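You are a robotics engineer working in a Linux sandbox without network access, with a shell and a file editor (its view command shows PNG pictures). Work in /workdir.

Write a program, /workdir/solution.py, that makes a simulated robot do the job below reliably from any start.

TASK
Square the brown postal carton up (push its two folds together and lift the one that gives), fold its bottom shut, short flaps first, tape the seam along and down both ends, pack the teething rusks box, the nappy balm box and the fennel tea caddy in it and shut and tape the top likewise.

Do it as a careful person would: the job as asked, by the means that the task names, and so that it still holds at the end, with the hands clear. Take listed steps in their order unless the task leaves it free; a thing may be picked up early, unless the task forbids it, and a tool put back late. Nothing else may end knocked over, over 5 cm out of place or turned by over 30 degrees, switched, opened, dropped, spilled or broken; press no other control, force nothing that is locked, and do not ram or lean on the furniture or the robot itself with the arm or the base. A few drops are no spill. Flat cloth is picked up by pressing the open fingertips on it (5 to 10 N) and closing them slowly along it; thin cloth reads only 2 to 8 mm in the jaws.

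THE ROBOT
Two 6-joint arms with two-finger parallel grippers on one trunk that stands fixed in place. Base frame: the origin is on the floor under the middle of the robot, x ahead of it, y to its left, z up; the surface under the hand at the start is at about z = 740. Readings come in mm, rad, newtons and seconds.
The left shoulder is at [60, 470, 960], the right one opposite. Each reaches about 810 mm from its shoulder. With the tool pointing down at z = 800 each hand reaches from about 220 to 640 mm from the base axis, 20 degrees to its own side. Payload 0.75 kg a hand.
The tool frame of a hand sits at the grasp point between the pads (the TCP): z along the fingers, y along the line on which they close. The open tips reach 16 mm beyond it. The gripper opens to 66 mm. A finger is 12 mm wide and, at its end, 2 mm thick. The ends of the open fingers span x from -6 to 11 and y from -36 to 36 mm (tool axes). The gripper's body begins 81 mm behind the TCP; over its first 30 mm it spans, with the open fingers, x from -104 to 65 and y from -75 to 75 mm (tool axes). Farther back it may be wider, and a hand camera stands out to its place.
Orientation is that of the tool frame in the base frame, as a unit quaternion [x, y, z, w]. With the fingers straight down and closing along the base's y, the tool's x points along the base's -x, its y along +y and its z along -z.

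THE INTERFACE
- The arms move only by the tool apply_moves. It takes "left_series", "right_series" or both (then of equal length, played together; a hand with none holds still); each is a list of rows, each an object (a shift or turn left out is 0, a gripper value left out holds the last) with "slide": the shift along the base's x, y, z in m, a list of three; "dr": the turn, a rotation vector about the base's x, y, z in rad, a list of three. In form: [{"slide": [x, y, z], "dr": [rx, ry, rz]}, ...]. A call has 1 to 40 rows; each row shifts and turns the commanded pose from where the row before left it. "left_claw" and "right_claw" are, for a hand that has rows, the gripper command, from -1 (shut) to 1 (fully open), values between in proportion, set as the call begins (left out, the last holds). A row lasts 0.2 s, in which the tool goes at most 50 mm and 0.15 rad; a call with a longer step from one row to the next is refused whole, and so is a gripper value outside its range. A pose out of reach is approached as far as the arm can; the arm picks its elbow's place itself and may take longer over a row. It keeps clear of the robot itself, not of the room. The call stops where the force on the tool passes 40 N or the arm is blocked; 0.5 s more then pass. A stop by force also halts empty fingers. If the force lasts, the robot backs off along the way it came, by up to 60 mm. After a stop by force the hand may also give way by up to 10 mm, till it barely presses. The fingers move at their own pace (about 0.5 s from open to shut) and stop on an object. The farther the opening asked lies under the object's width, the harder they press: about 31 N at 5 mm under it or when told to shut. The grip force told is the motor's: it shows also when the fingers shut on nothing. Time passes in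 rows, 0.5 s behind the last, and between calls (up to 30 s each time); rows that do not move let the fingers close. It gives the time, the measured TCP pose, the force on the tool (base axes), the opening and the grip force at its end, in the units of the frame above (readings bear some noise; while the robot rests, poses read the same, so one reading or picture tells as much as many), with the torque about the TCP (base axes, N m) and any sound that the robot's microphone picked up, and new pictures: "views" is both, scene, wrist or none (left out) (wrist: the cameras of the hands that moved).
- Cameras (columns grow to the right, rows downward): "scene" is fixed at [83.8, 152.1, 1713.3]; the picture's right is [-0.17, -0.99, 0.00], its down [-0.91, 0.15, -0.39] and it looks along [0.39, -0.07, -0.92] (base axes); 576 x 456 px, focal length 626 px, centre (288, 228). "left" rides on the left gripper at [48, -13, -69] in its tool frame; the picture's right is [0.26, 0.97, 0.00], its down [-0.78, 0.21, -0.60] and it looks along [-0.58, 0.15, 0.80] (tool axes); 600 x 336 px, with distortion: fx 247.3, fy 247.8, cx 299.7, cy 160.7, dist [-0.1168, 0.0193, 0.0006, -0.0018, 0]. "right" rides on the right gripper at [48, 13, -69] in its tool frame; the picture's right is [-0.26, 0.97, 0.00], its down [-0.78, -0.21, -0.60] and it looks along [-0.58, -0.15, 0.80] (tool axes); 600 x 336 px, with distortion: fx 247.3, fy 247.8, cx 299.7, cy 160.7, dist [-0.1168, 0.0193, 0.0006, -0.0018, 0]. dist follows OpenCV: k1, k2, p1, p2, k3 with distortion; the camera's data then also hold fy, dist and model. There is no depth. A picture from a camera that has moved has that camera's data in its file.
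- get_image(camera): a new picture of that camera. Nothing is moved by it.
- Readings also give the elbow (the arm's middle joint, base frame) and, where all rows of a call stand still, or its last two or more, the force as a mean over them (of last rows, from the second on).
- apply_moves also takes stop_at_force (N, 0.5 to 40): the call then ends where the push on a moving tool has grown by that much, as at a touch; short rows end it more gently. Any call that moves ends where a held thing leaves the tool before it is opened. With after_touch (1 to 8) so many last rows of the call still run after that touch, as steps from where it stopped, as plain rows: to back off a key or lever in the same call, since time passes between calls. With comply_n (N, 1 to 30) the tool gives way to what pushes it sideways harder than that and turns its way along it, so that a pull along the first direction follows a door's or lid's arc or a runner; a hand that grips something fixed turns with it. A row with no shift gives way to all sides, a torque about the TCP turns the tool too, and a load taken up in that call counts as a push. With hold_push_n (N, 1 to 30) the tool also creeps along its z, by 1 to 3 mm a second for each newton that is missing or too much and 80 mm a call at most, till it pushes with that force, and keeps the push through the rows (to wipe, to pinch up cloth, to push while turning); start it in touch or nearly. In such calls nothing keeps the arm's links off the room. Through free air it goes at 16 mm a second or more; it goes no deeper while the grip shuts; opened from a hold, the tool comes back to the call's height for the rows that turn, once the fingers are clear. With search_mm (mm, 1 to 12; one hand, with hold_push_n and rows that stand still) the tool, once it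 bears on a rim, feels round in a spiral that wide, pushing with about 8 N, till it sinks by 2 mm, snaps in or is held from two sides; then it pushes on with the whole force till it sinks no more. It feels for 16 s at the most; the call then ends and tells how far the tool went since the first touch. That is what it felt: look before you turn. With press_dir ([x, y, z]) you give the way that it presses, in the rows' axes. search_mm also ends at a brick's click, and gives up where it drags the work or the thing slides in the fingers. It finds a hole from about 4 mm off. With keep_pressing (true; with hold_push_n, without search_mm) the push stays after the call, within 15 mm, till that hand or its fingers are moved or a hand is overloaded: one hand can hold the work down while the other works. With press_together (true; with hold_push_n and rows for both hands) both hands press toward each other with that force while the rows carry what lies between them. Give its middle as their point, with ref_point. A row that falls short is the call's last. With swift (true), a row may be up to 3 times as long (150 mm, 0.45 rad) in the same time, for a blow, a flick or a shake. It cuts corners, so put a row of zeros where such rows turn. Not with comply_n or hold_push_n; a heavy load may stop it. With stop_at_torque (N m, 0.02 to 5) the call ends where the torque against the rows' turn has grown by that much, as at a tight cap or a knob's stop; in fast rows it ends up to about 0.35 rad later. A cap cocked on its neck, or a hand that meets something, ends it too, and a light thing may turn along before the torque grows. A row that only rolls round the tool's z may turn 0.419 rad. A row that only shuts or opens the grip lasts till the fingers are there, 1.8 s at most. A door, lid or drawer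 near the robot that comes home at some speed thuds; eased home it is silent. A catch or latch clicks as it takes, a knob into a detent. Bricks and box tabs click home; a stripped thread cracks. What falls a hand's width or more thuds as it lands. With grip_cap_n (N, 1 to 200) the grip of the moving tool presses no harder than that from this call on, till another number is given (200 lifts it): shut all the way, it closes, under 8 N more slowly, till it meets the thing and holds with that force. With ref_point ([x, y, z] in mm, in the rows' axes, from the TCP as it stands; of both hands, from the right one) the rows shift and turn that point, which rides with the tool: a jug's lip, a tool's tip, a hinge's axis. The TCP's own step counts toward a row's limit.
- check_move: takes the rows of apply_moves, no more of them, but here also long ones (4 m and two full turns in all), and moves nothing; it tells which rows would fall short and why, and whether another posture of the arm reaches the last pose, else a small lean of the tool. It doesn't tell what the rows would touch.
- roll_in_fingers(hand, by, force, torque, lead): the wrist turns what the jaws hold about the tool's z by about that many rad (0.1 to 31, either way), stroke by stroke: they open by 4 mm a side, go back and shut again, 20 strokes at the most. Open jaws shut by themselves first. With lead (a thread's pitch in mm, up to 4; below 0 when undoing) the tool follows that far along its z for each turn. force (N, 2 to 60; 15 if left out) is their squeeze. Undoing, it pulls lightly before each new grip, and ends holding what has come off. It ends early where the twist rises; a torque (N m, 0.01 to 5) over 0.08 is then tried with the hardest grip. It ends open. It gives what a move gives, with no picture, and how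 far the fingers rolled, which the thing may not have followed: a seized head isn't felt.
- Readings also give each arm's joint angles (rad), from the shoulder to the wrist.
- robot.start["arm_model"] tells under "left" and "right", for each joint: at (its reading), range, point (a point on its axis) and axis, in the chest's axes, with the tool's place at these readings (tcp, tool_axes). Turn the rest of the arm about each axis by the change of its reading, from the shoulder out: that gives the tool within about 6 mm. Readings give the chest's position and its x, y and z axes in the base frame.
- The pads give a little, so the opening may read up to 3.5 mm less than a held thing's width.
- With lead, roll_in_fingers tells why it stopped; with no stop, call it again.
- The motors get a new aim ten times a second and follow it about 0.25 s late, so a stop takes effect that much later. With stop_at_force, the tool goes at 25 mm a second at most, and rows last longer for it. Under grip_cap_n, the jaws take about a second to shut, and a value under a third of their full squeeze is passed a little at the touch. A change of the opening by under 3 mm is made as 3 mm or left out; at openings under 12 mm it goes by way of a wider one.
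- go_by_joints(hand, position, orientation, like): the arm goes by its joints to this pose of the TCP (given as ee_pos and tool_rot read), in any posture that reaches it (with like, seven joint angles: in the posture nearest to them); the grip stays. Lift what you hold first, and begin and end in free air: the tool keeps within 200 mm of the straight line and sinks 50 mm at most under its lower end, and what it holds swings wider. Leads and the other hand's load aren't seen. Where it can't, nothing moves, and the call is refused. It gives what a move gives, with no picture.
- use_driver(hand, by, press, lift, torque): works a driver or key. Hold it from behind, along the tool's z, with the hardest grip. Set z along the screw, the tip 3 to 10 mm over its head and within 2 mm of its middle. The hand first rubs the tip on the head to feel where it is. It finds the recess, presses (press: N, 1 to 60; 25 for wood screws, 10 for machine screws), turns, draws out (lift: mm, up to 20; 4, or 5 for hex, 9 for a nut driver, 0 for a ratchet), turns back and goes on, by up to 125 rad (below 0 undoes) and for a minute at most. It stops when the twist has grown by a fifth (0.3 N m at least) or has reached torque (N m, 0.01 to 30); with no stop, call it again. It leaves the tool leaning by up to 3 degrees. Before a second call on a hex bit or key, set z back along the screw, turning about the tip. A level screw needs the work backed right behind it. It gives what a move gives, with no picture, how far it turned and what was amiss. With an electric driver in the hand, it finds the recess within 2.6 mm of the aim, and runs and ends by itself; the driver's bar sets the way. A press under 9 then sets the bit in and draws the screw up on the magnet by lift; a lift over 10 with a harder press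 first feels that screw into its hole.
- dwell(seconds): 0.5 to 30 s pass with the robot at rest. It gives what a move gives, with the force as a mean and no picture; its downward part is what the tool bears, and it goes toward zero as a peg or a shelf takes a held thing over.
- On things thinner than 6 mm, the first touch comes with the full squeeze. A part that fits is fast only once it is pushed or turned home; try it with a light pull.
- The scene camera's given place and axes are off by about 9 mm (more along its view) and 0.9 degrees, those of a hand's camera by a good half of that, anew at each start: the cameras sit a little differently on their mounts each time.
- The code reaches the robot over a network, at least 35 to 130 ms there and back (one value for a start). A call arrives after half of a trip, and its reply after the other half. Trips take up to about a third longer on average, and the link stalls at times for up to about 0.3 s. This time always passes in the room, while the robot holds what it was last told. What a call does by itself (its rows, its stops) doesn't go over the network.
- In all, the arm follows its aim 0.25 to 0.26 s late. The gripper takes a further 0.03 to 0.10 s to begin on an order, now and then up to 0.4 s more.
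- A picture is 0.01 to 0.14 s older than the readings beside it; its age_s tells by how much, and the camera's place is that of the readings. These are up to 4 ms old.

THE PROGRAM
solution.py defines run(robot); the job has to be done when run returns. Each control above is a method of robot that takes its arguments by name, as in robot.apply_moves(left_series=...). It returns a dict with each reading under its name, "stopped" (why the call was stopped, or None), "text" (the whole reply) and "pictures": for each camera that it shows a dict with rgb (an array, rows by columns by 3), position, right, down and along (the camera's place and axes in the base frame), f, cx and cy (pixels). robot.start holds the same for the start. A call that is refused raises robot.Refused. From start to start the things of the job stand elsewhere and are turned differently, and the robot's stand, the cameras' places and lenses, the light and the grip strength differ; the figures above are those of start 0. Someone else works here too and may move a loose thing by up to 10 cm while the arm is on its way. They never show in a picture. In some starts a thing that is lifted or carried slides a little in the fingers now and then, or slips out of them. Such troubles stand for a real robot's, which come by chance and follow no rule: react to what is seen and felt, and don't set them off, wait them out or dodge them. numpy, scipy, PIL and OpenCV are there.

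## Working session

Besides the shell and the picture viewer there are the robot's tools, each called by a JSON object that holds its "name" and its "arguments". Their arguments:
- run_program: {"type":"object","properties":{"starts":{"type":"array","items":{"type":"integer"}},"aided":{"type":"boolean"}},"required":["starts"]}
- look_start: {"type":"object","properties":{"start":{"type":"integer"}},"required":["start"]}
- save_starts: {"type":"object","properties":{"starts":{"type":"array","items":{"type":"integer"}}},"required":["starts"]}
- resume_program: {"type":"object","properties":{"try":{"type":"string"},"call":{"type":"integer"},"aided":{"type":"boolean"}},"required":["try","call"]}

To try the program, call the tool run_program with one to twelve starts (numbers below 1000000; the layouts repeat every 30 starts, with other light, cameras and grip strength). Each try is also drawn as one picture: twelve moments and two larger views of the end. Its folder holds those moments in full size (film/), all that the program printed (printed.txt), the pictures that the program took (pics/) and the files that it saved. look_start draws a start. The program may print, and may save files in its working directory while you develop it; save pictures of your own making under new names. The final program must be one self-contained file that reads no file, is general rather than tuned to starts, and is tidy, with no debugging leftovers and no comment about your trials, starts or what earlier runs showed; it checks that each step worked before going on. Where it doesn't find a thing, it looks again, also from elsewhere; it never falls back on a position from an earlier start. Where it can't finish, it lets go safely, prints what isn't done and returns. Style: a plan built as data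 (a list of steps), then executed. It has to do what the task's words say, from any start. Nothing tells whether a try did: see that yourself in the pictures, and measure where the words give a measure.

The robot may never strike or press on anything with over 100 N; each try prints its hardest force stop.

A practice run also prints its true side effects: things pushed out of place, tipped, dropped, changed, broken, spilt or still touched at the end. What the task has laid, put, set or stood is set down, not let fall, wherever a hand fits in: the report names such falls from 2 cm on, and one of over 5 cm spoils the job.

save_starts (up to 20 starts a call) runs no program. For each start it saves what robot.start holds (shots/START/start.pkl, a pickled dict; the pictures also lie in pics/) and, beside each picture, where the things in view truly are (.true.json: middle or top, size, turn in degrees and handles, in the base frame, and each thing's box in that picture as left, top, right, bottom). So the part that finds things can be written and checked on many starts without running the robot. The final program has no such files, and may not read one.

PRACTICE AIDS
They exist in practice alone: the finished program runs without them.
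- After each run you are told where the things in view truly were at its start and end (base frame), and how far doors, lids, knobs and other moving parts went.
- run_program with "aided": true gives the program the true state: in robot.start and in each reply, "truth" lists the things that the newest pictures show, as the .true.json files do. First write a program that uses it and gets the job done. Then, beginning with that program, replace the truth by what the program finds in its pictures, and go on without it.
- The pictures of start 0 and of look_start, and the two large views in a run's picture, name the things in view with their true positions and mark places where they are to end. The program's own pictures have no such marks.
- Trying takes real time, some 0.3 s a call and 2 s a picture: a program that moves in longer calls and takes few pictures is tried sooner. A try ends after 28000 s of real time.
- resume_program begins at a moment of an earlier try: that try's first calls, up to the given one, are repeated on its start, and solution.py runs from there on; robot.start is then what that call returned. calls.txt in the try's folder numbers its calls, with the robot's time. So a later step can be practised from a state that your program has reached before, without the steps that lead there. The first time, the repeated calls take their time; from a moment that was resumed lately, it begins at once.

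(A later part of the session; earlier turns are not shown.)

```bash
cd /workdir && cat dev/f/e_eyes.py dev/f/i_plan.py
```

```text
# ---------------------------------------------------------------- looking

# What the robot learns about itself from its pictures, with how far each number may be off at first: the scene
# camera's error, and for each hand its joints' offsets and its camera's error in the tool's axes.
SCENE = slice(0, 6)
JOINTS = {"left": slice(6, 12), "right": slice(18, 24)}
MOUNT = {"left": slice(12, 18), "right": slice(24, 30)}
FIRST_DOUBT = np.r_[0.8, 0.8, 0.8, 9, 9, 15, [0.6, 0.5, 0.5, 1.5, 1.5, 1.5, 0.4, 0.4, 0.4, 1, 1, 1] * 2]
# How far a camera may be off beyond that in any one picture.
SCENE_DOUBT, HAND_DOUBT = np.repeat([0.03, 0.4], 3), np.repeat([0.25, 0.8], 3)

Model = namedtuple("Model", "parts guess sigma handicap", defaults=[0])


class Eyes:
    """The three cameras, and what is known of how they and the arms truly sit."""

    def __init__(self, robot, arms):
        self.robot, self.arms = robot, arms
        self.whites = {}
        self.errors, self.cov = np.zeros(30), np.diag(FIRST_DOUBT ** 2)

    def picture(self, camera):
        return self.robot.get_image(camera=camera)["pictures"][camera]

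    def calibrate(self):
        """From over the table: each hand camera's mount by its open fingers, and each camera's tint by the table."""
        self.whites["scene"] = View(self.picture("scene")).white
        for name, hand in self.arms.hands.items():
            view = View(self.picture(name))
            self.whites[name] = view.white
            view.into(inverted(hand.reading), ZERO)
            view.blind = place(fingers(hand.opening, 31, 60, 2, "robot"), *BASE[:2])
            tips = place(fingers(hand.opening, 0, 35), *BASE[:2])
            self.errors[MOUNT[name]] = fit({0: view}, lambda x: tips, np.zeros(6), np.diag([0.1] * 3 + [36] * 3)).x

    def view(self, camera):
        """A new picture. Its `links` tell how its camera's error hangs on the robot's errors."""
        view = View(self.picture(camera), self.whites[camera])
        view.blind = [part for name, hand in self.arms.hands.items() if name != camera for part in arm_parts(hand)]
        view.links = np.zeros((6, 30))
        if camera in HANDS:
            hand = self.arms.hands[camera]
            view.into(inverted(hand.reading), ZERO)
            view.correct(self.errors[MOUNT[camera]])
            view.into(hand.pose, hand.pose.position)
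            view.blind += place(fingers(hand.opening, -1, 80, 1.5, "robot"), *hand.pose[:2])
            jacobian = forward(camera, hand.joints).jacobian
            view.links[:, JOINTS[camera]] = np.r_[jacobian[3:], np.radians(1000 * jacobian[:3])]
            view.links[:, MOUNT[camera]] = np.kron(np.eye(2), hand.pose.axes)
            view.doubt = HAND_DOUBT
        else:
            view.correct(self.errors[SCENE])
            view.links[:, SCENE] = np.eye(6)
            view.doubt = SCENE_DOUBT
        return view

    def locate(self, views, models, finalists=1, least=0.5):
        """Fits the models to the first view and the best few to all views, and learns from where the cameras turn out
        to be with the best one. Gives that model's index and parameters, which the cameras' errors follow, or None if
        less than the share `least` of its outline is found."""
        count = len(models[0].guess)
        places = {count + 6 * k: view for k, view in enumerate(views)}
        links = np.vstack([np.zeros((count, 30))] + [view.links for view in views])
        guesses = [np.r_[model.guess, np.zeros(6 * len(views))] for model in models]
        covs = [links @ self.cov @ links.T + np.diag(np.hstack([model.sigma] + [view.doubt for view in views]) ** 2)
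                for model in models]
        fits = [fit({count: views[0]}, model.parts, *prior) for model, *prior in zip(models, guesses, covs)]

        def merit(index):
            return fits[index].score - models[index].handicap

        best = sorted(range(len(models)), key=merit)[-finalists:]
        for index in best if views[1:] else ():
            found = fits[index]
            for k in list(places)[1:]:
                found = fit({k: places[k]}, models[index].parts, found.x, found.cov)
            fits[index] = fit(places, models[index].parts, guesses[index], covs[index], found.x)
        index = max(best, key=merit)
        found, guess, cov = fits[index], guesses[index], covs[index]
        if np.sort(found.found)[len(views) // 2] < least:
            return None
        gain = self.cov @ links.T @ np.linalg.pinv(cov)
        self.errors = self.errors + gain @ (found.x - guess)
        self.cov = mix(self.cov - gain @ (cov - found.cov) @ gain.T, np.diag(FIRST_DOUBT ** 2), 0.004)
        for name, hand in self.arms.hands.items():
            hand.correct(np.radians(self.errors[JOINTS[name]]))
        return index, found.x

    def carton(self, expected, cameras):
        """The carton, taken to be about as in one of the expected states, or shifted from there."""
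        def model(carton):
            flat, lying, shut = carton.opening < 6, carton.stance == "lying", min(carton.left, carton.right) > 80
            return Model(lambda x: Carton(carton.stance, *x[:8]).parts(), carton[1:],
                         [15, 15, 4, 0.5 if flat else 6 if lying else 2] + [0 if lying or shut else 8] * 4,
                         0 if carton == expected[0] else 2 if carton in expected else 5)

        views = [self.view(camera) for camera in ("scene", *cameras)]
        guesses = [*expected, *(search(views[0], carton, "kraft", 160, range(-35, 36, 7)) for carton in expected)]
        found = self.locate(views, [model(carton) for carton in guesses], len(expected))
        check(found, "the carton isn't to be seen as expected")
        return Carton(guesses[found[0]].stance, *found[1][:8])

    def thing(self, camera, expected, reach, least=0.5):
        """A thing that rests as one of the expected, about there or up to `reach` away; None if it isn't seen."""
        def model(thing):
            return Model(lambda x: Thing(*thing[:-3], *x[:3]).parts(), thing[-3:], [8, 8, 6 if period else 0])

        view, period = self.view(camera), expected[0].period
        turns = np.array_split(range(-period // 2, period // 2 + 1, 10), 1 + period // 180)
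        guesses = [*expected, *(search(view, thing, thing.colour, far, some)
                                for thing in expected for some in turns for far in (25, reach))]
        found = self.locate([view], [model(thing) for thing in guesses], least=least)
        if found:
            (x, y, yaw), before = found[1][:3], expected[0].yaw
            return guesses[found[0]]._replace(x=x, y=y, yaw=before + wrap(yaw - before, period or 360))

    def held_gun(self, carton, slip, carried):
        """The gun in the right hand, the carton under it, and the gun's `slip`: its turn and shift in the fingers.
        Where it was just `carried` through the air, it may have slid a good way."""
        hand = self.arms.right.pose

        def gun(x):
            axes = from_rotvec(np.radians(x[9:12])) @ hand.axes @ GUN_GRIP.axes.T @ from_rotvec(np.radians(x[3:6]))
            return Pose(hand.position + x[12:15] + axes @ (x[6:9] - GUN_GRIP.position), axes)

        def shut(x):
            return Carton(carton.stance, *x[:3], carton.opening, 89.5, 89.5, 92, 92)

        def parts(x):
            return place(GUN.solids, *gun(x)[:2]) + shut(x).parts()

        models = [Model(parts, np.r_[carton[1:4], slip + [0, 0, turn, 0, 0, 0]], [3, 3, 1, 1, 1, 4, 3, 0.7, 2])
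                  for turn in range(-18, 19, 6)]
        slides = product((-10, 0, 10, 20), (0, 20), (0, -15)) if carried else [(0, 0, 0)]
        models += [Model(parts, np.r_[carton[1:4], slip + [0, turn, 0, along, 0, deep]], [3, 3, 1, 2, 5, 5, 9, 1, 7], 4)
                   for turn, along, deep in slides]
        found = self.locate([self.view(camera) for camera in ("right", "scene", "left")], models)
        check(found, "the tape gun isn't to be seen in the hand")
        return gun(found[1]), shut(found[1]), found[1][3:9]

    def colour_at(self, camera, colour, *groups):
        """For each group of points: how like the colour the picture is at those that it shows."""
        view, likes = self.view(camera), []
        for points in groups:
            depth = np.linalg.norm(points - view.eye, axis=1)
            pixels = view.project(points)
            seen = view.inside(pixels) & (cast(view.blind, view.eye, (points - view.eye) / depth[:, None])[0] > depth)
            likes.append(np.where(seen, view.read(view.likeness(colour), pixels), np.nan))
        return likes
# ---------------------------------------------------------------- the plan

# `back` is how many of the steps before it are done over when a step is tried again, and `place` is where both hands
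# reach the standing carton for it.
Step = namedtuple("Step", "what action arguments back place", defaults=[(), 0, None])
ATTEMPTS = 4

PLAN = [
    Step("find the carton", survey),
    Step("draw the flat carton into reach", drag_into_reach),
    Step("square the carton up", square_up, back=1),
    Step("stand it bottom up", stand_up, back=1),
    Step("spread the long bottom flaps", spread_long_flaps, place=INVERTED_PLACE),
    Step("fold the short bottom flaps", fold_bottom_short_flaps, place=INVERTED_PLACE),
    Step("turn the seam toward the gun", slide, BOTTOM_TAPING_PLACE),
    Step("fold the long bottom flaps", fold_bottom_long_flaps, place=BOTTOM_TAPING_PLACE),
    Step("keep the seam in the gun's reach", drag_shut, BOTTOM_TAPING_PLACE, back=1),
    Step("hold the bottom shut", hold_shut, back=2),
    Step("tape the bottom", tape_seam, back=3),
    Step("put the tape gun back", put_gun_away),
    Step("make sure of the bottom's tape", check_tape, back=5),
    Step("tip the carton over", tip_over),
    Step("set it on its bottom", set_upright),
    Step("pack the teething rusks box", pack, (RUSKS, 70, 46, (22, -12, 0), 0, ((-20, -13), (-44, -13))),
         place=PACKING_PLACE),
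    Step("pack the nappy balm box", pack, (BALM, 34, 40, (16, -12, -15), 90, ((45, -12), (-17, -12))),
         place=PACKING_PLACE),
    Step("pack the fennel tea caddy", pack, (CADDY, 72, 53, (22, 10, 0), 0, ((-12, 45), (-12, 45))),
         place=PACKING_PLACE),
    Step("turn the carton for its short flaps", slide, SHUTTING_PLACE),
    Step("fold the short top flaps", fold_top_short_flaps, place=SHUTTING_PLACE),
    Step("turn the seam toward the gun", slide, TOP_TAPING_PLACE),
    Step("fold the long top flaps", fold_top_long_flaps, place=TOP_TAPING_PLACE),
    Step("keep the seam in the gun's reach", drag_shut, TOP_TAPING_PLACE, back=1),
    Step("hold the top shut", hold_shut, back=2),
    Step("tape the top", tape_seam, back=3),
    Step("put the tape gun back", put_gun_away),
    Step("make sure of the top's tape", check_tape, back=5),
    Step("take the hands away", Job.stand_clear),
]


def succeeds(job, steps):
    """Carries out the steps. After a mishap it frees the hands and looks how things stand."""
    try:
        for step in steps:
            if step.place and max(job.carton.left, job.carton.right) < 25:
                slide(job, *step.place, slack=3)
            step.action(job, *step.arguments)
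            job.might_be = []
        return True
    except job.mishaps as mishap:
        print(f"Trying to {step.what}: {mishap}.")
    for remedy in (Job.put_back, Job.let_go, tidy_gun, Job.take_stock):
        try:
            remedy(job)
        except job.mishaps as mishap:
            print(f"After that: {mishap}.")
    return False


def run(robot):
    job = Job(robot)
    for index, step in enumerate(PLAN):
        for job.attempt in range(ATTEMPTS):
            if succeeds(job, PLAN[index - (step.back if job.attempt else 0):index + 1]):
                break
        else:
            print("Not done:", "; ".join(step.what for step in PLAN[index:]))
            return
    print("The carton is packed and taped.")
```

```bash
cd /workdir && sed -n 1,330p dev/f/g_carton.py
```

```text
# ---------------------------------------------------------------- the job's state

CLEAR = {"left": Pose(vec(280, 300, 1000), DOWN), "right": Pose(vec(300, -380, 1000), DOWN)}

Carried = namedtuple("Carried", "hand put_back")


class Job:
    def __init__(self, robot):
        self.arms = Arms(robot)
        self.eyes = Eyes(robot, self.arms)
        self.carton = Carton("lying", 400, 30, -90, 2)
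        self.mishaps = Trouble, robot.Refused
        self.attempt, self.might_be = 0, []
        self.carried = self.gun_place = self.gun_slip = None
        self.brought, self.gun_astray = set(), False

    def look(self, *expected, cameras=()):
        self.carton = self.eyes.carton(expected or [self.carton], cameras)
        return self.carton

    def stays(self, *expected, cameras=()):
        """Looks whether the carton is still where it was."""
        before = self.carton
        return is_near(self.look(*expected, cameras=cameras), *before[1:4], 15, 6)

    def approach(self, move, site=Carton.site, **paths):
        """Brings the hands up to the carton and looks from there, anew if it has moved."""
        for _ in range(3):
            move(site(self.carton), **paths)
            if self.stays(cameras=HANDS):
                return site(self.carton)
        raise Trouble("the carton doesn't stay put")

    def stand_clear(self):
        self.arms.swing(**CLEAR)

    def take_stock(self):
        """After a mishap the carton may rest another way, and its walls and flaps may stand at any angle."""
        def variants(carton):
            if carton.stance == "lying":
                return [carton._replace(opening=angle) for angle in (2, 15, 30, 50, 70, 88)]
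            return [carton._replace(left=angle, right=angle) for angle in (-25, 0, 20, 50, 88)]

        self.arms.grip(left=OPEN, right=OPEN)
        self.arms.swing(**both(lambda side: Pose(vec(360, 240 * side - 50, 1060), axes_zx(-Z, side * Y))))
        others = [variant for carton in (self.carton, *self.might_be) for variant in variants(carton)]
        carton = self.look(self.carton, *others, cameras=HANDS)
        for flap in Carton._fields[-4:] if carton.stance != "lying" else ():
            others = [carton._replace(**{flap: angle}) for angle in (-15, 20, 55, 90)]
            carton = self.look(carton, *others, cameras=HANDS)

    def put_back(self):
        """Returns what is still in the fingers to where it came from."""
        for _ in range(3):
            self.arms.wait(1)
            if self.carried and self.arms.hands[self.carried.hand].opening > 10:
                with suppress(*self.mishaps):
                    self.carried.put_back()
        self.carried = None

    def let_go(self):
        """Eases off, draws the fingers back and takes the hands away."""
        hands = self.arms.hands
        self.arms.left.holds = self.arms.right.holds = False
        self.arms.right.load = Load()
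        self.arms.go(speed=4, **{name: hand.goal._replace(force=ZERO) for name, hand in hands.items()})
        self.arms.grip(**{name: max(hand.opening, 40) for name, hand in hands.items()})
        backed = {name: moved(hand.goal, 10 * Z - 40 * hand.goal.axes[:, 2]) for name, hand in hands.items()}
        self.arms.fly(speed=12, **{name: [pose, in_reach(name, moved(pose, max(0, 1090 - pose.position[2]) * Z), 200)]
                                   for name, pose in backed.items()})


def survey(job):
    """Finds the flat carton. The hands' cameras then view it two ways, which shows how cameras and joints sit."""
    job.stand_clear()
    job.eyes.calibrate()
    job.look()
    job.approach(job.arms.fly, **both(lambda side: Pose(vec(85 - 225 * side, -10, 270), axes_zx(-Z, -side * X))))
    job.approach(job.arms.fly, **both(lambda side: Pose(vec(85 - 155 * side, -130, 240), rot(Z, 90) @ DOWN)))


# ---------------------------------------------------------------- squaring up

FLAT_PLACE, SQUARING_PLACE = (315, 20, -90), (410, -60, -90)


def drag_into_reach(job):
    """Draws the flat carton clear of the other things, with the fingertips pressed on it."""
    arms, depth = job.arms, dict.fromkeys(HANDS, 0)

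    def press(side, above=0, force=0):
        height = (9.7 + depth["left"] if side > 0 else 13.7 + depth["right"]) + above
        return tip_at(vec(85 - 135 * side, -28, height), axes_zx(-Z, -Y), -force * Z)

    if job.carton.opening > 12 or is_near(job.carton, *FLAT_PLACE, 20, 6):
        return
    arms.grip(left=0, right=0)
    site = job.approach(arms.fly, **both(press, [70]))
    arms.fly(site, **both(press, [20]))
    depth = arms.touch(site, **both(press))
    goal = Carton("lying", *FLAT_PLACE, 2)
    frames = [between(site, goal.site(), t) for t in np.linspace(0, 1, 6)]
    arms.go(speed=10, rest=2, **carried(both(press, [0, 8]), frames))
    arms.go(goal.site(), 4, **both(press, [0], [15]))
    arms.fly(goal.site(), **both(press, [90]))
    check(is_near(job.look(goal), *FLAT_PLACE, 35, 10), "the flat carton didn't come along")


def carried(grips, frames):
    return {name: [within(frame, grip[-1]) for frame in frames] for name, grip in grips.items()}


def slanted(side, tilt):
    """Fingers that point down and toward the lying carton's middle, and close along its length."""
    return axes_zx(side * sind(tilt) * X - cosd(tilt) * Z, -Y)


class Squaring:
    """The left fingers stand on the table as a stop for the one fold; the right ones push the other fold toward it
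    and lift it along its arc."""

    def __init__(self, job):
        self.job, self.arms = job, job.arms
        self.stop, self.fold = vec(-135, -15, 1.9), vec(292, -15, 0.75)
        self.site, self.opening = job.carton.site(), 2

    def tip(self, hand):
        return self.site.axes.T @ (hand.tip - self.site.position)

    def arc(self, opening):
        return self.fold + 170 * vec(cosd(opening) - 1, 0, sind(opening) - sind(2))

    def backstop(self, force=0, tilt=22, above=0):
        push = max(force / 2, force - 6) * X - min(force, 13) * (above == 0) * Z
        return tip_at(self.stop + above * Z, slanted(1, tilt), push)

    def push(self, opening, force, tilt, below=0):
        toward_stop = -unit(vec(240 + 170 * cosd(opening), 0, 170 * sind(opening)))
        return tip_at(self.arc(opening) - below * Z, slanted(-1, tilt), force * toward_stop)

    def astride(self, opening, above=0, down=0):
        """Open fingers on both sides of the lifted fold; pushing it down drives it on along its arc."""
        axes = slanted(-1, 90 - opening / 2)
        point = self.arc(opening) + (1.5 + above) * Z + axes[:, 2] * (14 * cosd(opening / 2) - 3.5) / sind(opening / 2)
        return tip_at(point, axes, -(2.2 + down * cosd(opening)) / sind(opening) * (down > 0) * X - down * Z)

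    def span(self):
        return np.linalg.norm(self.arms.left.tip - self.arms.right.tip)

    def take_hold(self, lift):
        """Feels for the table, then pushes the right fold, just above its crease, until the left one meets the stop."""
        arms, right = self.arms, self.arms.right

        def beside(side, above):
            return tip_at((self.stop if side > 0 else self.fold + 12 * X) + above * Z, slanted(side, 22))

        def poke(along, force=0):
            return tip_at(self.arc(self.opening) + along * X - (self.opening > 6) * 2 * Z, slanted(-1, 22), -force * X)

        def miss():
            return self.site.axes.T @ right.miss()

        arms.grip(left=6, right=0)
        site = self.site = self.job.approach(arms.fly, **both(beside, [90 + 100 * sind(self.job.carton.opening)]))
        self.opening = self.job.carton.opening if self.job.carton.opening > 6 else 2
        feelers = ["left", "right"] if self.opening < 12 else ["left"]
        arms.fly(site, 15, **{name: beside(HANDS[name], 20) for name in feelers})
        arms.touch(site, **{name: beside(HANDS[name], 0) for name in feelers})
        self.stop, self.fold[2] = self.tip(arms.left), self.tip(arms.hands[feelers[-1]])[2] + lift
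        arms.go(site, 6, left=self.backstop()._replace(force=-8 * Z), right=poke(14))
        for _ in range(4):
            arms.go(site, 2, right=[poke(12), poke(6)])
            right.trim(1, Z)
            if abs(miss()[2]) < 0.8:
                break
        held_back = 3.5 + max(0, miss()[0])
        for along in range(-2, -50, -4):
            arms.go(site, 2, right=poke(along))
            if miss()[0] > held_back:
                break
            right.trim(0.6, Z)
        check(miss()[0] > held_back, "the fingers missed the fold")
        self.fold[0] += along + miss()[0]
        arms.go(site, 2, left=self.backstop(9), right=poke(0, 6))

    def prise_open(self):
        """Lifts the fold a little and pushes ever harder until the walls part, which brings the folds closer."""
        arms, span = self.arms, self.span()

        def lift(opening, force):
            return self.push(self.opening + opening, 0, 28)._replace(force=-force * X)

        if self.opening < 12:
            arms.go(self.site, 5, left=[self.backstop(10), self.backstop(12)], right=[lift(8, 7), lift(8, 13)])
            for force in (12, 16, 20, 24):
                arms.go(self.site, 5, rest=2, left=self.backstop(force), right=lift(18, force))
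                if self.span() < span - 3:
                    break
        stages = ((24, 6), (35, 4))
        arms.go(self.site, 6, left=[self.backstop(force) for _, force in stages],
                right=[self.push(max(opening, self.opening + 18), force, 28) for opening, force in stages])
        check(self.span() < span - 9, "the fold didn't give")

    def seen_at(self, opening):
        return Carton("lying", *within(self.site, Pose(at_height(self.fold - 290 * X, 0) + 15 * Y, DOWN)).position[:2],
                      heading(self.site.axes[:, 0]), opening)

    def push_square(self):
        """Carries the half-open carton to where there is room, and bends it well past square, as it springs back."""
        arms, site, least = self.arms, self.site, min(self.opening + 18, 80)

        def push(opening, *how):
            return self.push(max(opening, least), *how)

        arms.go(site, 6, left=self.backstop(3), right=[push(48, 3, 30, 1), push(60, 3, 30, 2)])
        arms.go(site, 2, left=self.backstop(2, above=5))
        site = self.site = Carton("lying", *SQUARING_PLACE).site()
        arms.go(site, 6, left=[self.backstop(4, 22, 7), self.backstop(3, 30, 7), self.backstop(3, 40, 7)],
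                right=[push(60, 4, 30, 2), push(72, 3, 38, 3), push(80, 3, 45, 3)])
        arms.go(site, right=self.push(80, 0, 45, 3)._replace(force=-2 * X))
        arms.grip(right=28)
        above = arms.touch(site, right=self.astride(80)._replace(force=-2 * X))["right"]
        arms.go(site, 3, right=[self.astride(80, above, 10), self.astride(84, above, 11)])
        arms.go(site, 5, rest=0, right=[self.astride(88, above, 11), self.astride(94, above, 10)],
                left=[moved(self.backstop(0, 40, 12), -15 * X), moved(self.backstop(0, 42, 40), -35 * X)])
        arms.fly(site, 25, left=moved(self.backstop(0, 45, 200), -160 * X))
        over = ((100, 9), (107, 8), (114, 7), (120, 6), (126, 5), (132, 5))
        arms.go(site, 6, rest=2, right=[self.astride(opening, above, down) for opening, down in over])
        arms.wait(30)
        arms.wait(30)
        back = ((125, 3), (115, 3), (105, 3), (97, 3), (90, 2), (80, 0))
        arms.go(site, 6, right=[self.astride(opening, above, down) for opening, down in back])
        arms.fly(site, 8, right=moved(self.astride(80, above), 25 * X + 40 * Z))


def square_up(job):
    if job.carton.opening > 76:
        return
    squaring = Squaring(job)
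    job.might_be = [Carton("lying", *SQUARING_PLACE)]
    squaring.take_hold((9, 8, 10)[job.attempt % 3])
    squaring.prise_open()
    squaring.push_square()
    check(job.look(squaring.seen_at(86), squaring.seen_at(50)).opening > 76, "the carton sprang back")


# ---------------------------------------------------------------- moving the squared carton

INVERTED_PLACE, BOTTOM_TAPING_PLACE = (345, -18, 90), (385, -70, 11)
PACKING_PLACE, SHUTTING_PLACE, TOP_TAPING_PLACE = (378, 45, 0), (358, -55, -25), (385, -70, 13)


def tumble(job, grips, start, end, axis, heights, over):
    """Lifts the carton, rolls it by a quarter about an axis of the frame it is held by, and lowers it. `heights` are
    that frame's before and after, and `end` gives its place and axes but for the roll; it stops `over` that."""
    frames = []
    for t in np.linspace(0, 1, 11):
        position, axes, _ = between(start, end, t)
        height = TABLE + heights[0] * cosd(90 * t) + heights[1] * sind(90 * t) + 18
        frames.append(Pose(at_height(position, height), axes @ rot(axis, 90 * t)))
    job.arms.go(speed=11, turn=0.06, **carried(grips, frames))
    down = moved(frames[-1], (over - 18) * Z)
    job.arms.go(down, 4, **grips)
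    return down


def check_pinch(job):
    check(all(0.3 < hand.opening < 6 for hand in job.arms.hands.values()), "a hand missed its flap")


def stand_up(job):
    """Takes the lying carton by its short bottom flaps and stands it on its top flaps."""
    arms = job.arms

    def site(carton):
        return moved(carton.frame(), 58 * cosd(carton.opening) * carton.frame().axes[:, 0])

    def pinch(side, back=0, above=0):
        axes = rot(X, -10) @ axes_zy(Y, -X)
        return Pose(vec(-122 * side, -119, 58 + above) - back * axes[:, 2], axes)

    if job.carton.stance == "inverted":
        return
    job.might_be = [Carton("inverted", *INVERTED_PLACE)]
    arms.grip(left=43, right=43)
    arms.fly(site(job.carton), **both(pinch, [60, 120]))
    frame = job.approach(arms.fly, site, **both(pinch, [60, 10]))
    check(job.carton.opening > 76, "the carton isn't square")
    arms.fly(frame, 10, **both(pinch, [45]))
    arms.go(frame, 8, **both(pinch))
    arms.grip(left=0, right=0)
    check_pinch(job)
    frame = tumble(job, both(pinch), frame, Pose(vec(345, -20, 0), rot(Z, -90)), -X, (88.5, 136.5), 3)
    arms.grip(left=40, right=40)
    arms.go(frame, 15, **both(pinch, [28]))
    arms.swing(left=Pose(vec(300, 300, 1060), DOWN), right=Pose(vec(300, -330, 1060), DOWN))
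    job.look(*job.might_be)


# Where along the seam each hand pinches its long flap, and how it is held, so that both wrists stay within range.
ACROSS = {1: (0, rot(Y, 15) @ axes_zx(-Z, X)), -1: (-30, rot(Y, -52) @ axes_zx(-Z, -X))}
TURNING = {1: (0, rot(Y, 3) @ DOWN), -1: (-25, rot(Y, -45) @ DOWN)}
ALONG = {1: (0, DOWN), -1: (0, DOWN)}
BY_THE_ENDS = {1: (45, DOWN), -1: (45, DOWN)}


def long_pinch(holds, reach=66):
    def pinch(side, angle, back=0, force=0):
        along, axes = holds[side]
        flap = rot(X, side * (angle[side] if isinstance(angle, dict) else angle))
        point = vec(along, side * WIDE, LONG_WALL - SHORT_WALL) + flap @ (reach * Z - back * axes[:, 2])
        return tip_at(point, flap @ axes, -force * Z)
    return pinch


def long_angles(carton):
    return {1: np.clip(carton.left, -30, 20), -1: np.clip(carton.right, -30, 20)}


def take_long_flaps(job, pinch):
    arms = job.arms
    site = job.approach(arms.fly, **both(pinch, (long_angles(job.carton), 55)))
    arms.fly(site, 10, **both(pinch, [long_angles(job.carton)]))
    arms.grip(left=0, right=0)
    check_pinch(job)
    return site


def bend_out(job, site, pinch, angle, force):
```

```bash
cd /workdir && sed -n 331,600p dev/f/g_carton.py
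```

```text
    """Bends both pinched long flaps outward by this angle, eases them back to where they will rest, and lets go."""
    arms, rest = job.arms, -0.57 * (angle - 10)
    arms.go(site, 10, 0.06, 3, **both(pinch, *[(a, 0, force) for a in np.linspace(0, -angle, 6)]))
    arms.go(site, 10, 0.06, **both(pinch, *[[a] for a in np.linspace(-angle, rest, 4)]))
    arms.grip(left=40, right=40)
    arms.fly(site, 20, **both(pinch, (rest, 60)))
    return rest


def spread_long_flaps(job, holds=ACROSS, angle=34, force=4):
    """Makes room for the hands between the long flaps."""
    arms, pinch = job.arms, long_pinch(holds)
    angles = long_angles(job.carton)
    if job.attempt and max(angles.values()) < -0.3 * angle:
        return
    arms.grip(left=40, right=40)
    arms.fly(job.carton.site(), **both(pinch, (angles, 110)))
    site = take_long_flaps(job, pinch)
    rest = bend_out(job, site, pinch, angle, force)
    arms.fly(site, 20, **both(pinch, (0, 120)))
    carton = job.look(job.carton._replace(left=rest, right=rest))
    check(max(carton.left, carton.right) < -4, "the long flaps didn't stay spread")


def slide(job, x, y, yaw, slack=1):
    """Slides the standing carton to this place by its long flaps, and again if it ends up too far off."""
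    arms = job.arms
    for _ in range(3):
        if is_near(job.carton, x, y, yaw, 9 * slack, 4 * slack):
            return
        holds = ALONG if job.carton.yaw < 50 else TURNING if yaw < 50 else ACROSS
        pinch, angles = long_pinch(holds), long_angles(job.carton)
        arms.grip(left=40, right=40)
        arms.swing(job.carton.site(), **both(pinch, (angles, 90 if holds is ALONG else 62)))
        site, angles = take_long_flaps(job, pinch), long_angles(job.carton)
        goal = job.carton._replace(x=x, y=y, yaw=yaw)
        job.might_be = [goal, goal._replace(yaw=(job.carton.yaw + yaw) / 2)]
        frames = [between(site, goal.site(), t) for t in np.linspace(0, 1, 10)]
        arms.go(speed=11, turn=0.08, rest=2, **carried(both(pinch, [angles]), frames))
        arms.grip(left=40, right=40)
        arms.fly(goal.site(), 20, **both(pinch, (angles, 70 if holds is ALONG else 50)))
        job.look(goal)
    check(is_near(job.carton, x, y, yaw, 15 * slack, 6 * slack), "the carton didn't slide into place")


def tip_over(job):
    """Clamps the inverted carton between the hands and rolls it onto its far end."""
    arms = job.arms

    def site(carton):
        return within(carton.site(), Pose(vec(-25, 0, -SHORT_WALL), np.eye(3)))

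    def clamp(side, half, force=0, above=0, tilt=0):
        return tip_at(vec(0, side * half, above), rot(X, side * (tilt - 90)) @ axes_zx(-Z, side * Y), -side * force * Y)

    if job.carton.stance == "on end":
        return
    job.might_be = [Carton("on end", 412, -20, 0)]
    arms.swing(site(job.carton), **both(clamp, (170, 0, 170, 40)))
    arms.grip(left=63, right=63)
    frame = job.approach(arms.fly, site, **both(clamp, (150, 0, 100, 30)))
    arms.fly(frame, **both(clamp, (115, 0, 20, 15), [105]))
    arms.go(frame, 4, **both(clamp, [88.5], (88.5, 10)))
    frame = tumble(job, both(clamp, (88.5, 10)), frame, Pose(vec(410, -20, 0), np.eye(3)), Y, (136.5, 148.5), -3)
    arms.go(moved(frame, 3 * Z), 4, **both(clamp, [88.5], [110]))
    arms.fly(moved(frame, 63 * Z), **both(clamp, [140]))
    job.look(*job.might_be)


def set_upright(job):
    """Takes the carton by its long top flaps, sets it on its bottom and spreads those flaps."""
    arms, pinch = job.arms, long_pinch(BY_THE_ENDS, 60)

    def site(carton):
        return moved(carton.site(), -SHORT_WALL * carton.site().axes[:, 2])

    def hold(side, back=0, above=0, out=0):
        return moved(pinch(side, 0, back), vec(above, side * out, SHORT_WALL))

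    if job.carton.stance == "upright":
        return spread_long_flaps(job, ALONG, 52, 0)
    job.might_be = [Carton("upright", *PACKING_PLACE)]
    arms.swing(**both(lambda side: Pose(vec(300, 260 * side - 20, 1000), rot(Y, -45) @ DOWN)))
    arms.grip(left=43, right=43)
    arms.fly(site(job.carton), **both(hold, (70, 30, 60)))
    frame = job.approach(arms.fly, site, **both(hold, (60, 10)))
    arms.fly(frame, 10, **both(hold, [45]))
    arms.go(frame, 8, **both(hold))
    arms.grip(left=0, right=0)
    check_pinch(job)
    frame = tumble(job, both(hold), frame, Pose(vec(372, 45, 0), rot(Y, -90)), Y, (123.5, 52.25), -5)
    frame = moved(frame, SHORT_WALL * Z)
    rest = bend_out(job, frame, pinch, 52, 0)
    arms.fly(frame, 20, **both(lambda side: moved(pinch(side, rest, 110), 40 * side * Y)))
    job.look(job.might_be[0]._replace(left=rest, right=rest))


# ---------------------------------------------------------------- folding the flaps

def on_flap(outward, hinge, radius, angle, axes, off, force):
    """Fingertips `off` the outer face of a flap that is folded in by this angle, `radius` from its hinge."""
    normal = outward * cosd(angle) + Z * sind(angle)
    return tip_at(hinge + radius * (Z * cosd(angle) - outward * sind(angle)) + off * normal, axes, -force * normal)


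def on_short_flap(end, angle, off, force, tilt, roll=0):
    axes = rot(X, roll) @ rot(Y, end * tilt) @ axes_zx(-Z, -end * X)
    off += 2 + 6 * abs(cosd(angle + tilt))
    return on_flap(end * X, end * LONG * X, np.interp(angle, [90, 150], [66, 60]), angle, axes, off, force)


def on_long_flap(side, angle, off=0, force=0):
    tilt = np.interp(angle, [-25, 40, 90], [58, 42, 35])
    axes = rot(X, -side * tilt) @ axes_zx(-Z, -side * Y)
    off += 2 + 6 * abs(cosd(angle + tilt))
    return on_flap(side * Y, vec(20, side * WIDE, 3.5), np.interp(angle, [40, 90], [68, 56]), angle, axes, off, force)


def beside(side, along=20, out=170, above=130):
    return tip_at(vec(along, side * out, above), rot(X, -side * 40) @ axes_zx(-Z, -side * Y))


def short_fold(*angles):
    return [(angle, 0, min(angle / 25, 4)) for angle in angles]


OVERBEND, EASE_BACK = short_fold(105, 120, 130, 140, 155), [[angle] for angle in (140, 125, 110, 95, 80)]


def fold_bottom_short_flaps(job):
    """Bends both short flaps far into the empty carton, so that they spring back no farther than level."""
    arms = job.arms

    def push(side, angle, off=0, force=0):
        return on_short_flap(side, angle, off, force, np.interp(angle, [0, 70, 100, 150], [40, 30, 22, 0]))

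    def above(side):
        return tip_at(vec(150 * side, 0, 150), rot(Y, 30 * side) @ axes_zx(-Z, -side * X))

    def on_the_way(side):
        return tip_at(vec(190 * side, 0, 190), rot(Y, 20 * side) @ axes_zx(-Z, Y))

    arms.fly(job.carton.site(), **both(on_the_way))
    arms.grip(left=59, right=59)
    site = job.approach(arms.fly, **both(above))
    arms.fly(site, 15, **both(push, (0, 30), (0, 12)))
    arms.go(site, 6, **both(push, *short_fold(0, 15, 30, 45, 60, 75, 90), *OVERBEND))
    arms.wait(15)
    arms.go(site, 8, **both(push, *EASE_BACK))
    arms.fly(site, **both(above))
    carton = job.look(job.carton._replace(near=100, far=100), cameras=HANDS)
    check(min(carton.near, carton.far) > 84, "the short flaps sprang back")


def fold_top_short_flaps(job):
    """Bends the far flap well in, over the empty half, and the near one, over the goods, until it is level."""
    arms = job.arms

    def push(side, angle, off=0, force=0):
        if side > 0:
            return on_short_flap(-1, angle, off, force, np.interp(angle, [0, 70, 100], [40, 30, 25]))
        tilt = np.interp(angle, [0, 70, 100, 150], [25, 15, 10, -5])
        return on_short_flap(1, angle, off, force, tilt, np.interp(angle, [0, 30, 60], [30, 15, 0]))

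    def above(side, angle, off, height):
        pose = push(side, angle, off)
        return tip_at(at_height(pose.position + TO_TIP * pose.axes[:, 2], height), pose.axes)

    arms.grip(left=50, right=50)
    site = job.approach(arms.swing, **both(above, (0, 30, 140)))
    arms.fly(site, 15, **both(push, (0, 30), (0, 12)))
    arms.go(site, 6, **both(push, *short_fold(0, 15, 30, 45, 60, 75, 92)))
    arms.go(site, 6, right=both(push, *OVERBEND)["right"])
    arms.wait(15)
    arms.go(site, 8, left=[push(1, angle) for angle in (85, 75, 65, 55, 45)], right=both(push, *EASE_BACK)["right"])
    arms.fly(site, left=above(1, 30, 0, 130), right=above(-1, 50, 0, 130))
    carton = job.look(*(job.carton._replace(near=55, far=far) for far in (98, 78, 58)), cameras=HANDS)
    check(carton.far > 84, "the far flap sprang back")


def long_fold(first):
    angles = (first, 0, 15, 30, 45, 60, 75, 90)
    return [(angle, 0, np.interp(angle, [first, 30, 90], [0, 3, 8.5])) for angle in angles]


def check_pressed(*hands):
    for hand in hands:
        check(np.linalg.norm(hand.miss()) < 11, f"the {hand.name} long flap doesn't go down")


def fold_bottom_long_flaps(job):
    arms = job.arms
    arms.grip(left=59, right=59)
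    site = job.approach(arms.swing if job.attempt else arms.fly, **both(beside))
    arms.fly(site, 15, **both(on_long_flap, (-15, 35), (-15, 12)))
    arms.go(site, 6, **both(on_long_flap, *long_fold(-15)))
    check_pressed(arms.left, arms.right)


def fold_top_long_flaps(job):
    """The left hand keeps the near flap level until the right long flap lies on it."""
    arms = job.arms

    def on_near_flap(angle, off=0, force=0):
        axes = rot(Y, -np.interp(angle, [0, 60, 90], [30, 20, 10])) @ rot(Z, -15) @ axes_zx(-Z, -Y)
        return on_flap(-X, vec(-LONG, 35, 0), np.interp(angle, [0, 90], [66, 55]), angle, axes, off + 4, force)

    def fold(name):
        arms.fly(site, 15, **{name: both(on_long_flap, (-23, 35), (-23, 12))[name]})
        arms.go(site, 6, **{name: both(on_long_flap, *long_fold(-23))[name]})
        check_pressed(arms.hands[name])

    if job.carton.near > 80:
        arms.grip(left=59, right=59)
        site = job.approach(arms.swing, **both(beside, (20, 180)))
        fold("right")
        return fold("left")
    arms.grip(left=0, right=59)
    site = job.approach(arms.swing, left=on_near_flap(50, 75), right=beside(-1, out=180))
    arms.go(site, 8, rest=2, left=[on_near_flap(*stage) for stage in ((50, 15), (60, 0, 2), (75, 0, 3), (92, 0, 4))])
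    fold("right")
    arms.fly(site, 15, left=[on_near_flap(90, 10), on_near_flap(90, 115)._replace(axes=on_near_flap(40).axes)])
    arms.fly(site, left=beside(1, out=180))
    arms.grip(left=59)
    fold("left")


def drag_shut(job, x, y, yaw):
    """A carton that has got shifted is drawn back by the fingers that press its long flaps."""
    if not is_near(job.carton, x, y, yaw, 20, 6):
        goal = job.carton._replace(x=x, y=y, yaw=yaw, left=90, right=90, near=92, far=92)
        job.might_be = [goal]
        frames = [between(job.carton.site(), goal.site(), t) for t in np.linspace(0, 1, 6)]
        job.arms.go(speed=8, turn=0.06, rest=2, **carried(both(on_long_flap, (90, 0, 8.5)), frames))
        check(is_near(job.look(goal, cameras=HANDS), x, y, yaw, 25, 8), "the carton didn't come along")


HOLDING = rot(Z, -25) @ rot(Y, -38) @ DOWN


def hold_shut(job):
    """The left hand takes over both long flaps, one finger on each, near the seam's near end."""
    arms, site = job.arms, job.carton.site()

    def across_seam(angle, off=0, force=0):
        return moved(on_flap(Y, vec(-70, WIDE - 30, 7.2), 57, angle, HOLDING, 1.75, force), off * Z)

    arms.wait(5)
    arms.go(site, 8, rest=0, left=[on_long_flap(1, angle) for angle in (80, 65, 50, 35)])
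    arms.fly(site, left=[beside(1, 0, 120, 120), tip_at(vec(-70, 90, 120), rot(Z, -25) @ rot(Y, -20) @ DOWN),
                         across_seam(45, 45)])
    arms.grip(left=OPEN)
    arms.fly(site, 10, left=across_seam(45, 12))
    stages = ((50, 1), (60, 3), (75, 6), (90, 10), (90, 14))
    arms.go(site, 5, rest=2, left=[across_seam(angle, 0, force) for angle, force in stages])
    arms.go(site, 5, rest=0, right=on_long_flap(-1, 90))
    arms.fly(site, 20, right=[on_long_flap(-1, 90, 25), beside(-1, above=120)])
    arms.swing(right=CLEAR["right"])
    angles = (90, 90), (90, 52), (52, 52), (-10, -10)
    states = [job.carton._replace(left=left, right=right, near=92, far=92) for left, right in angles]
    check(job.stays(*states, cameras=["left"]), "the carton got pushed aside")
    check(min(job.carton.left, job.carton.right) > 70, "a long flap got away")
```

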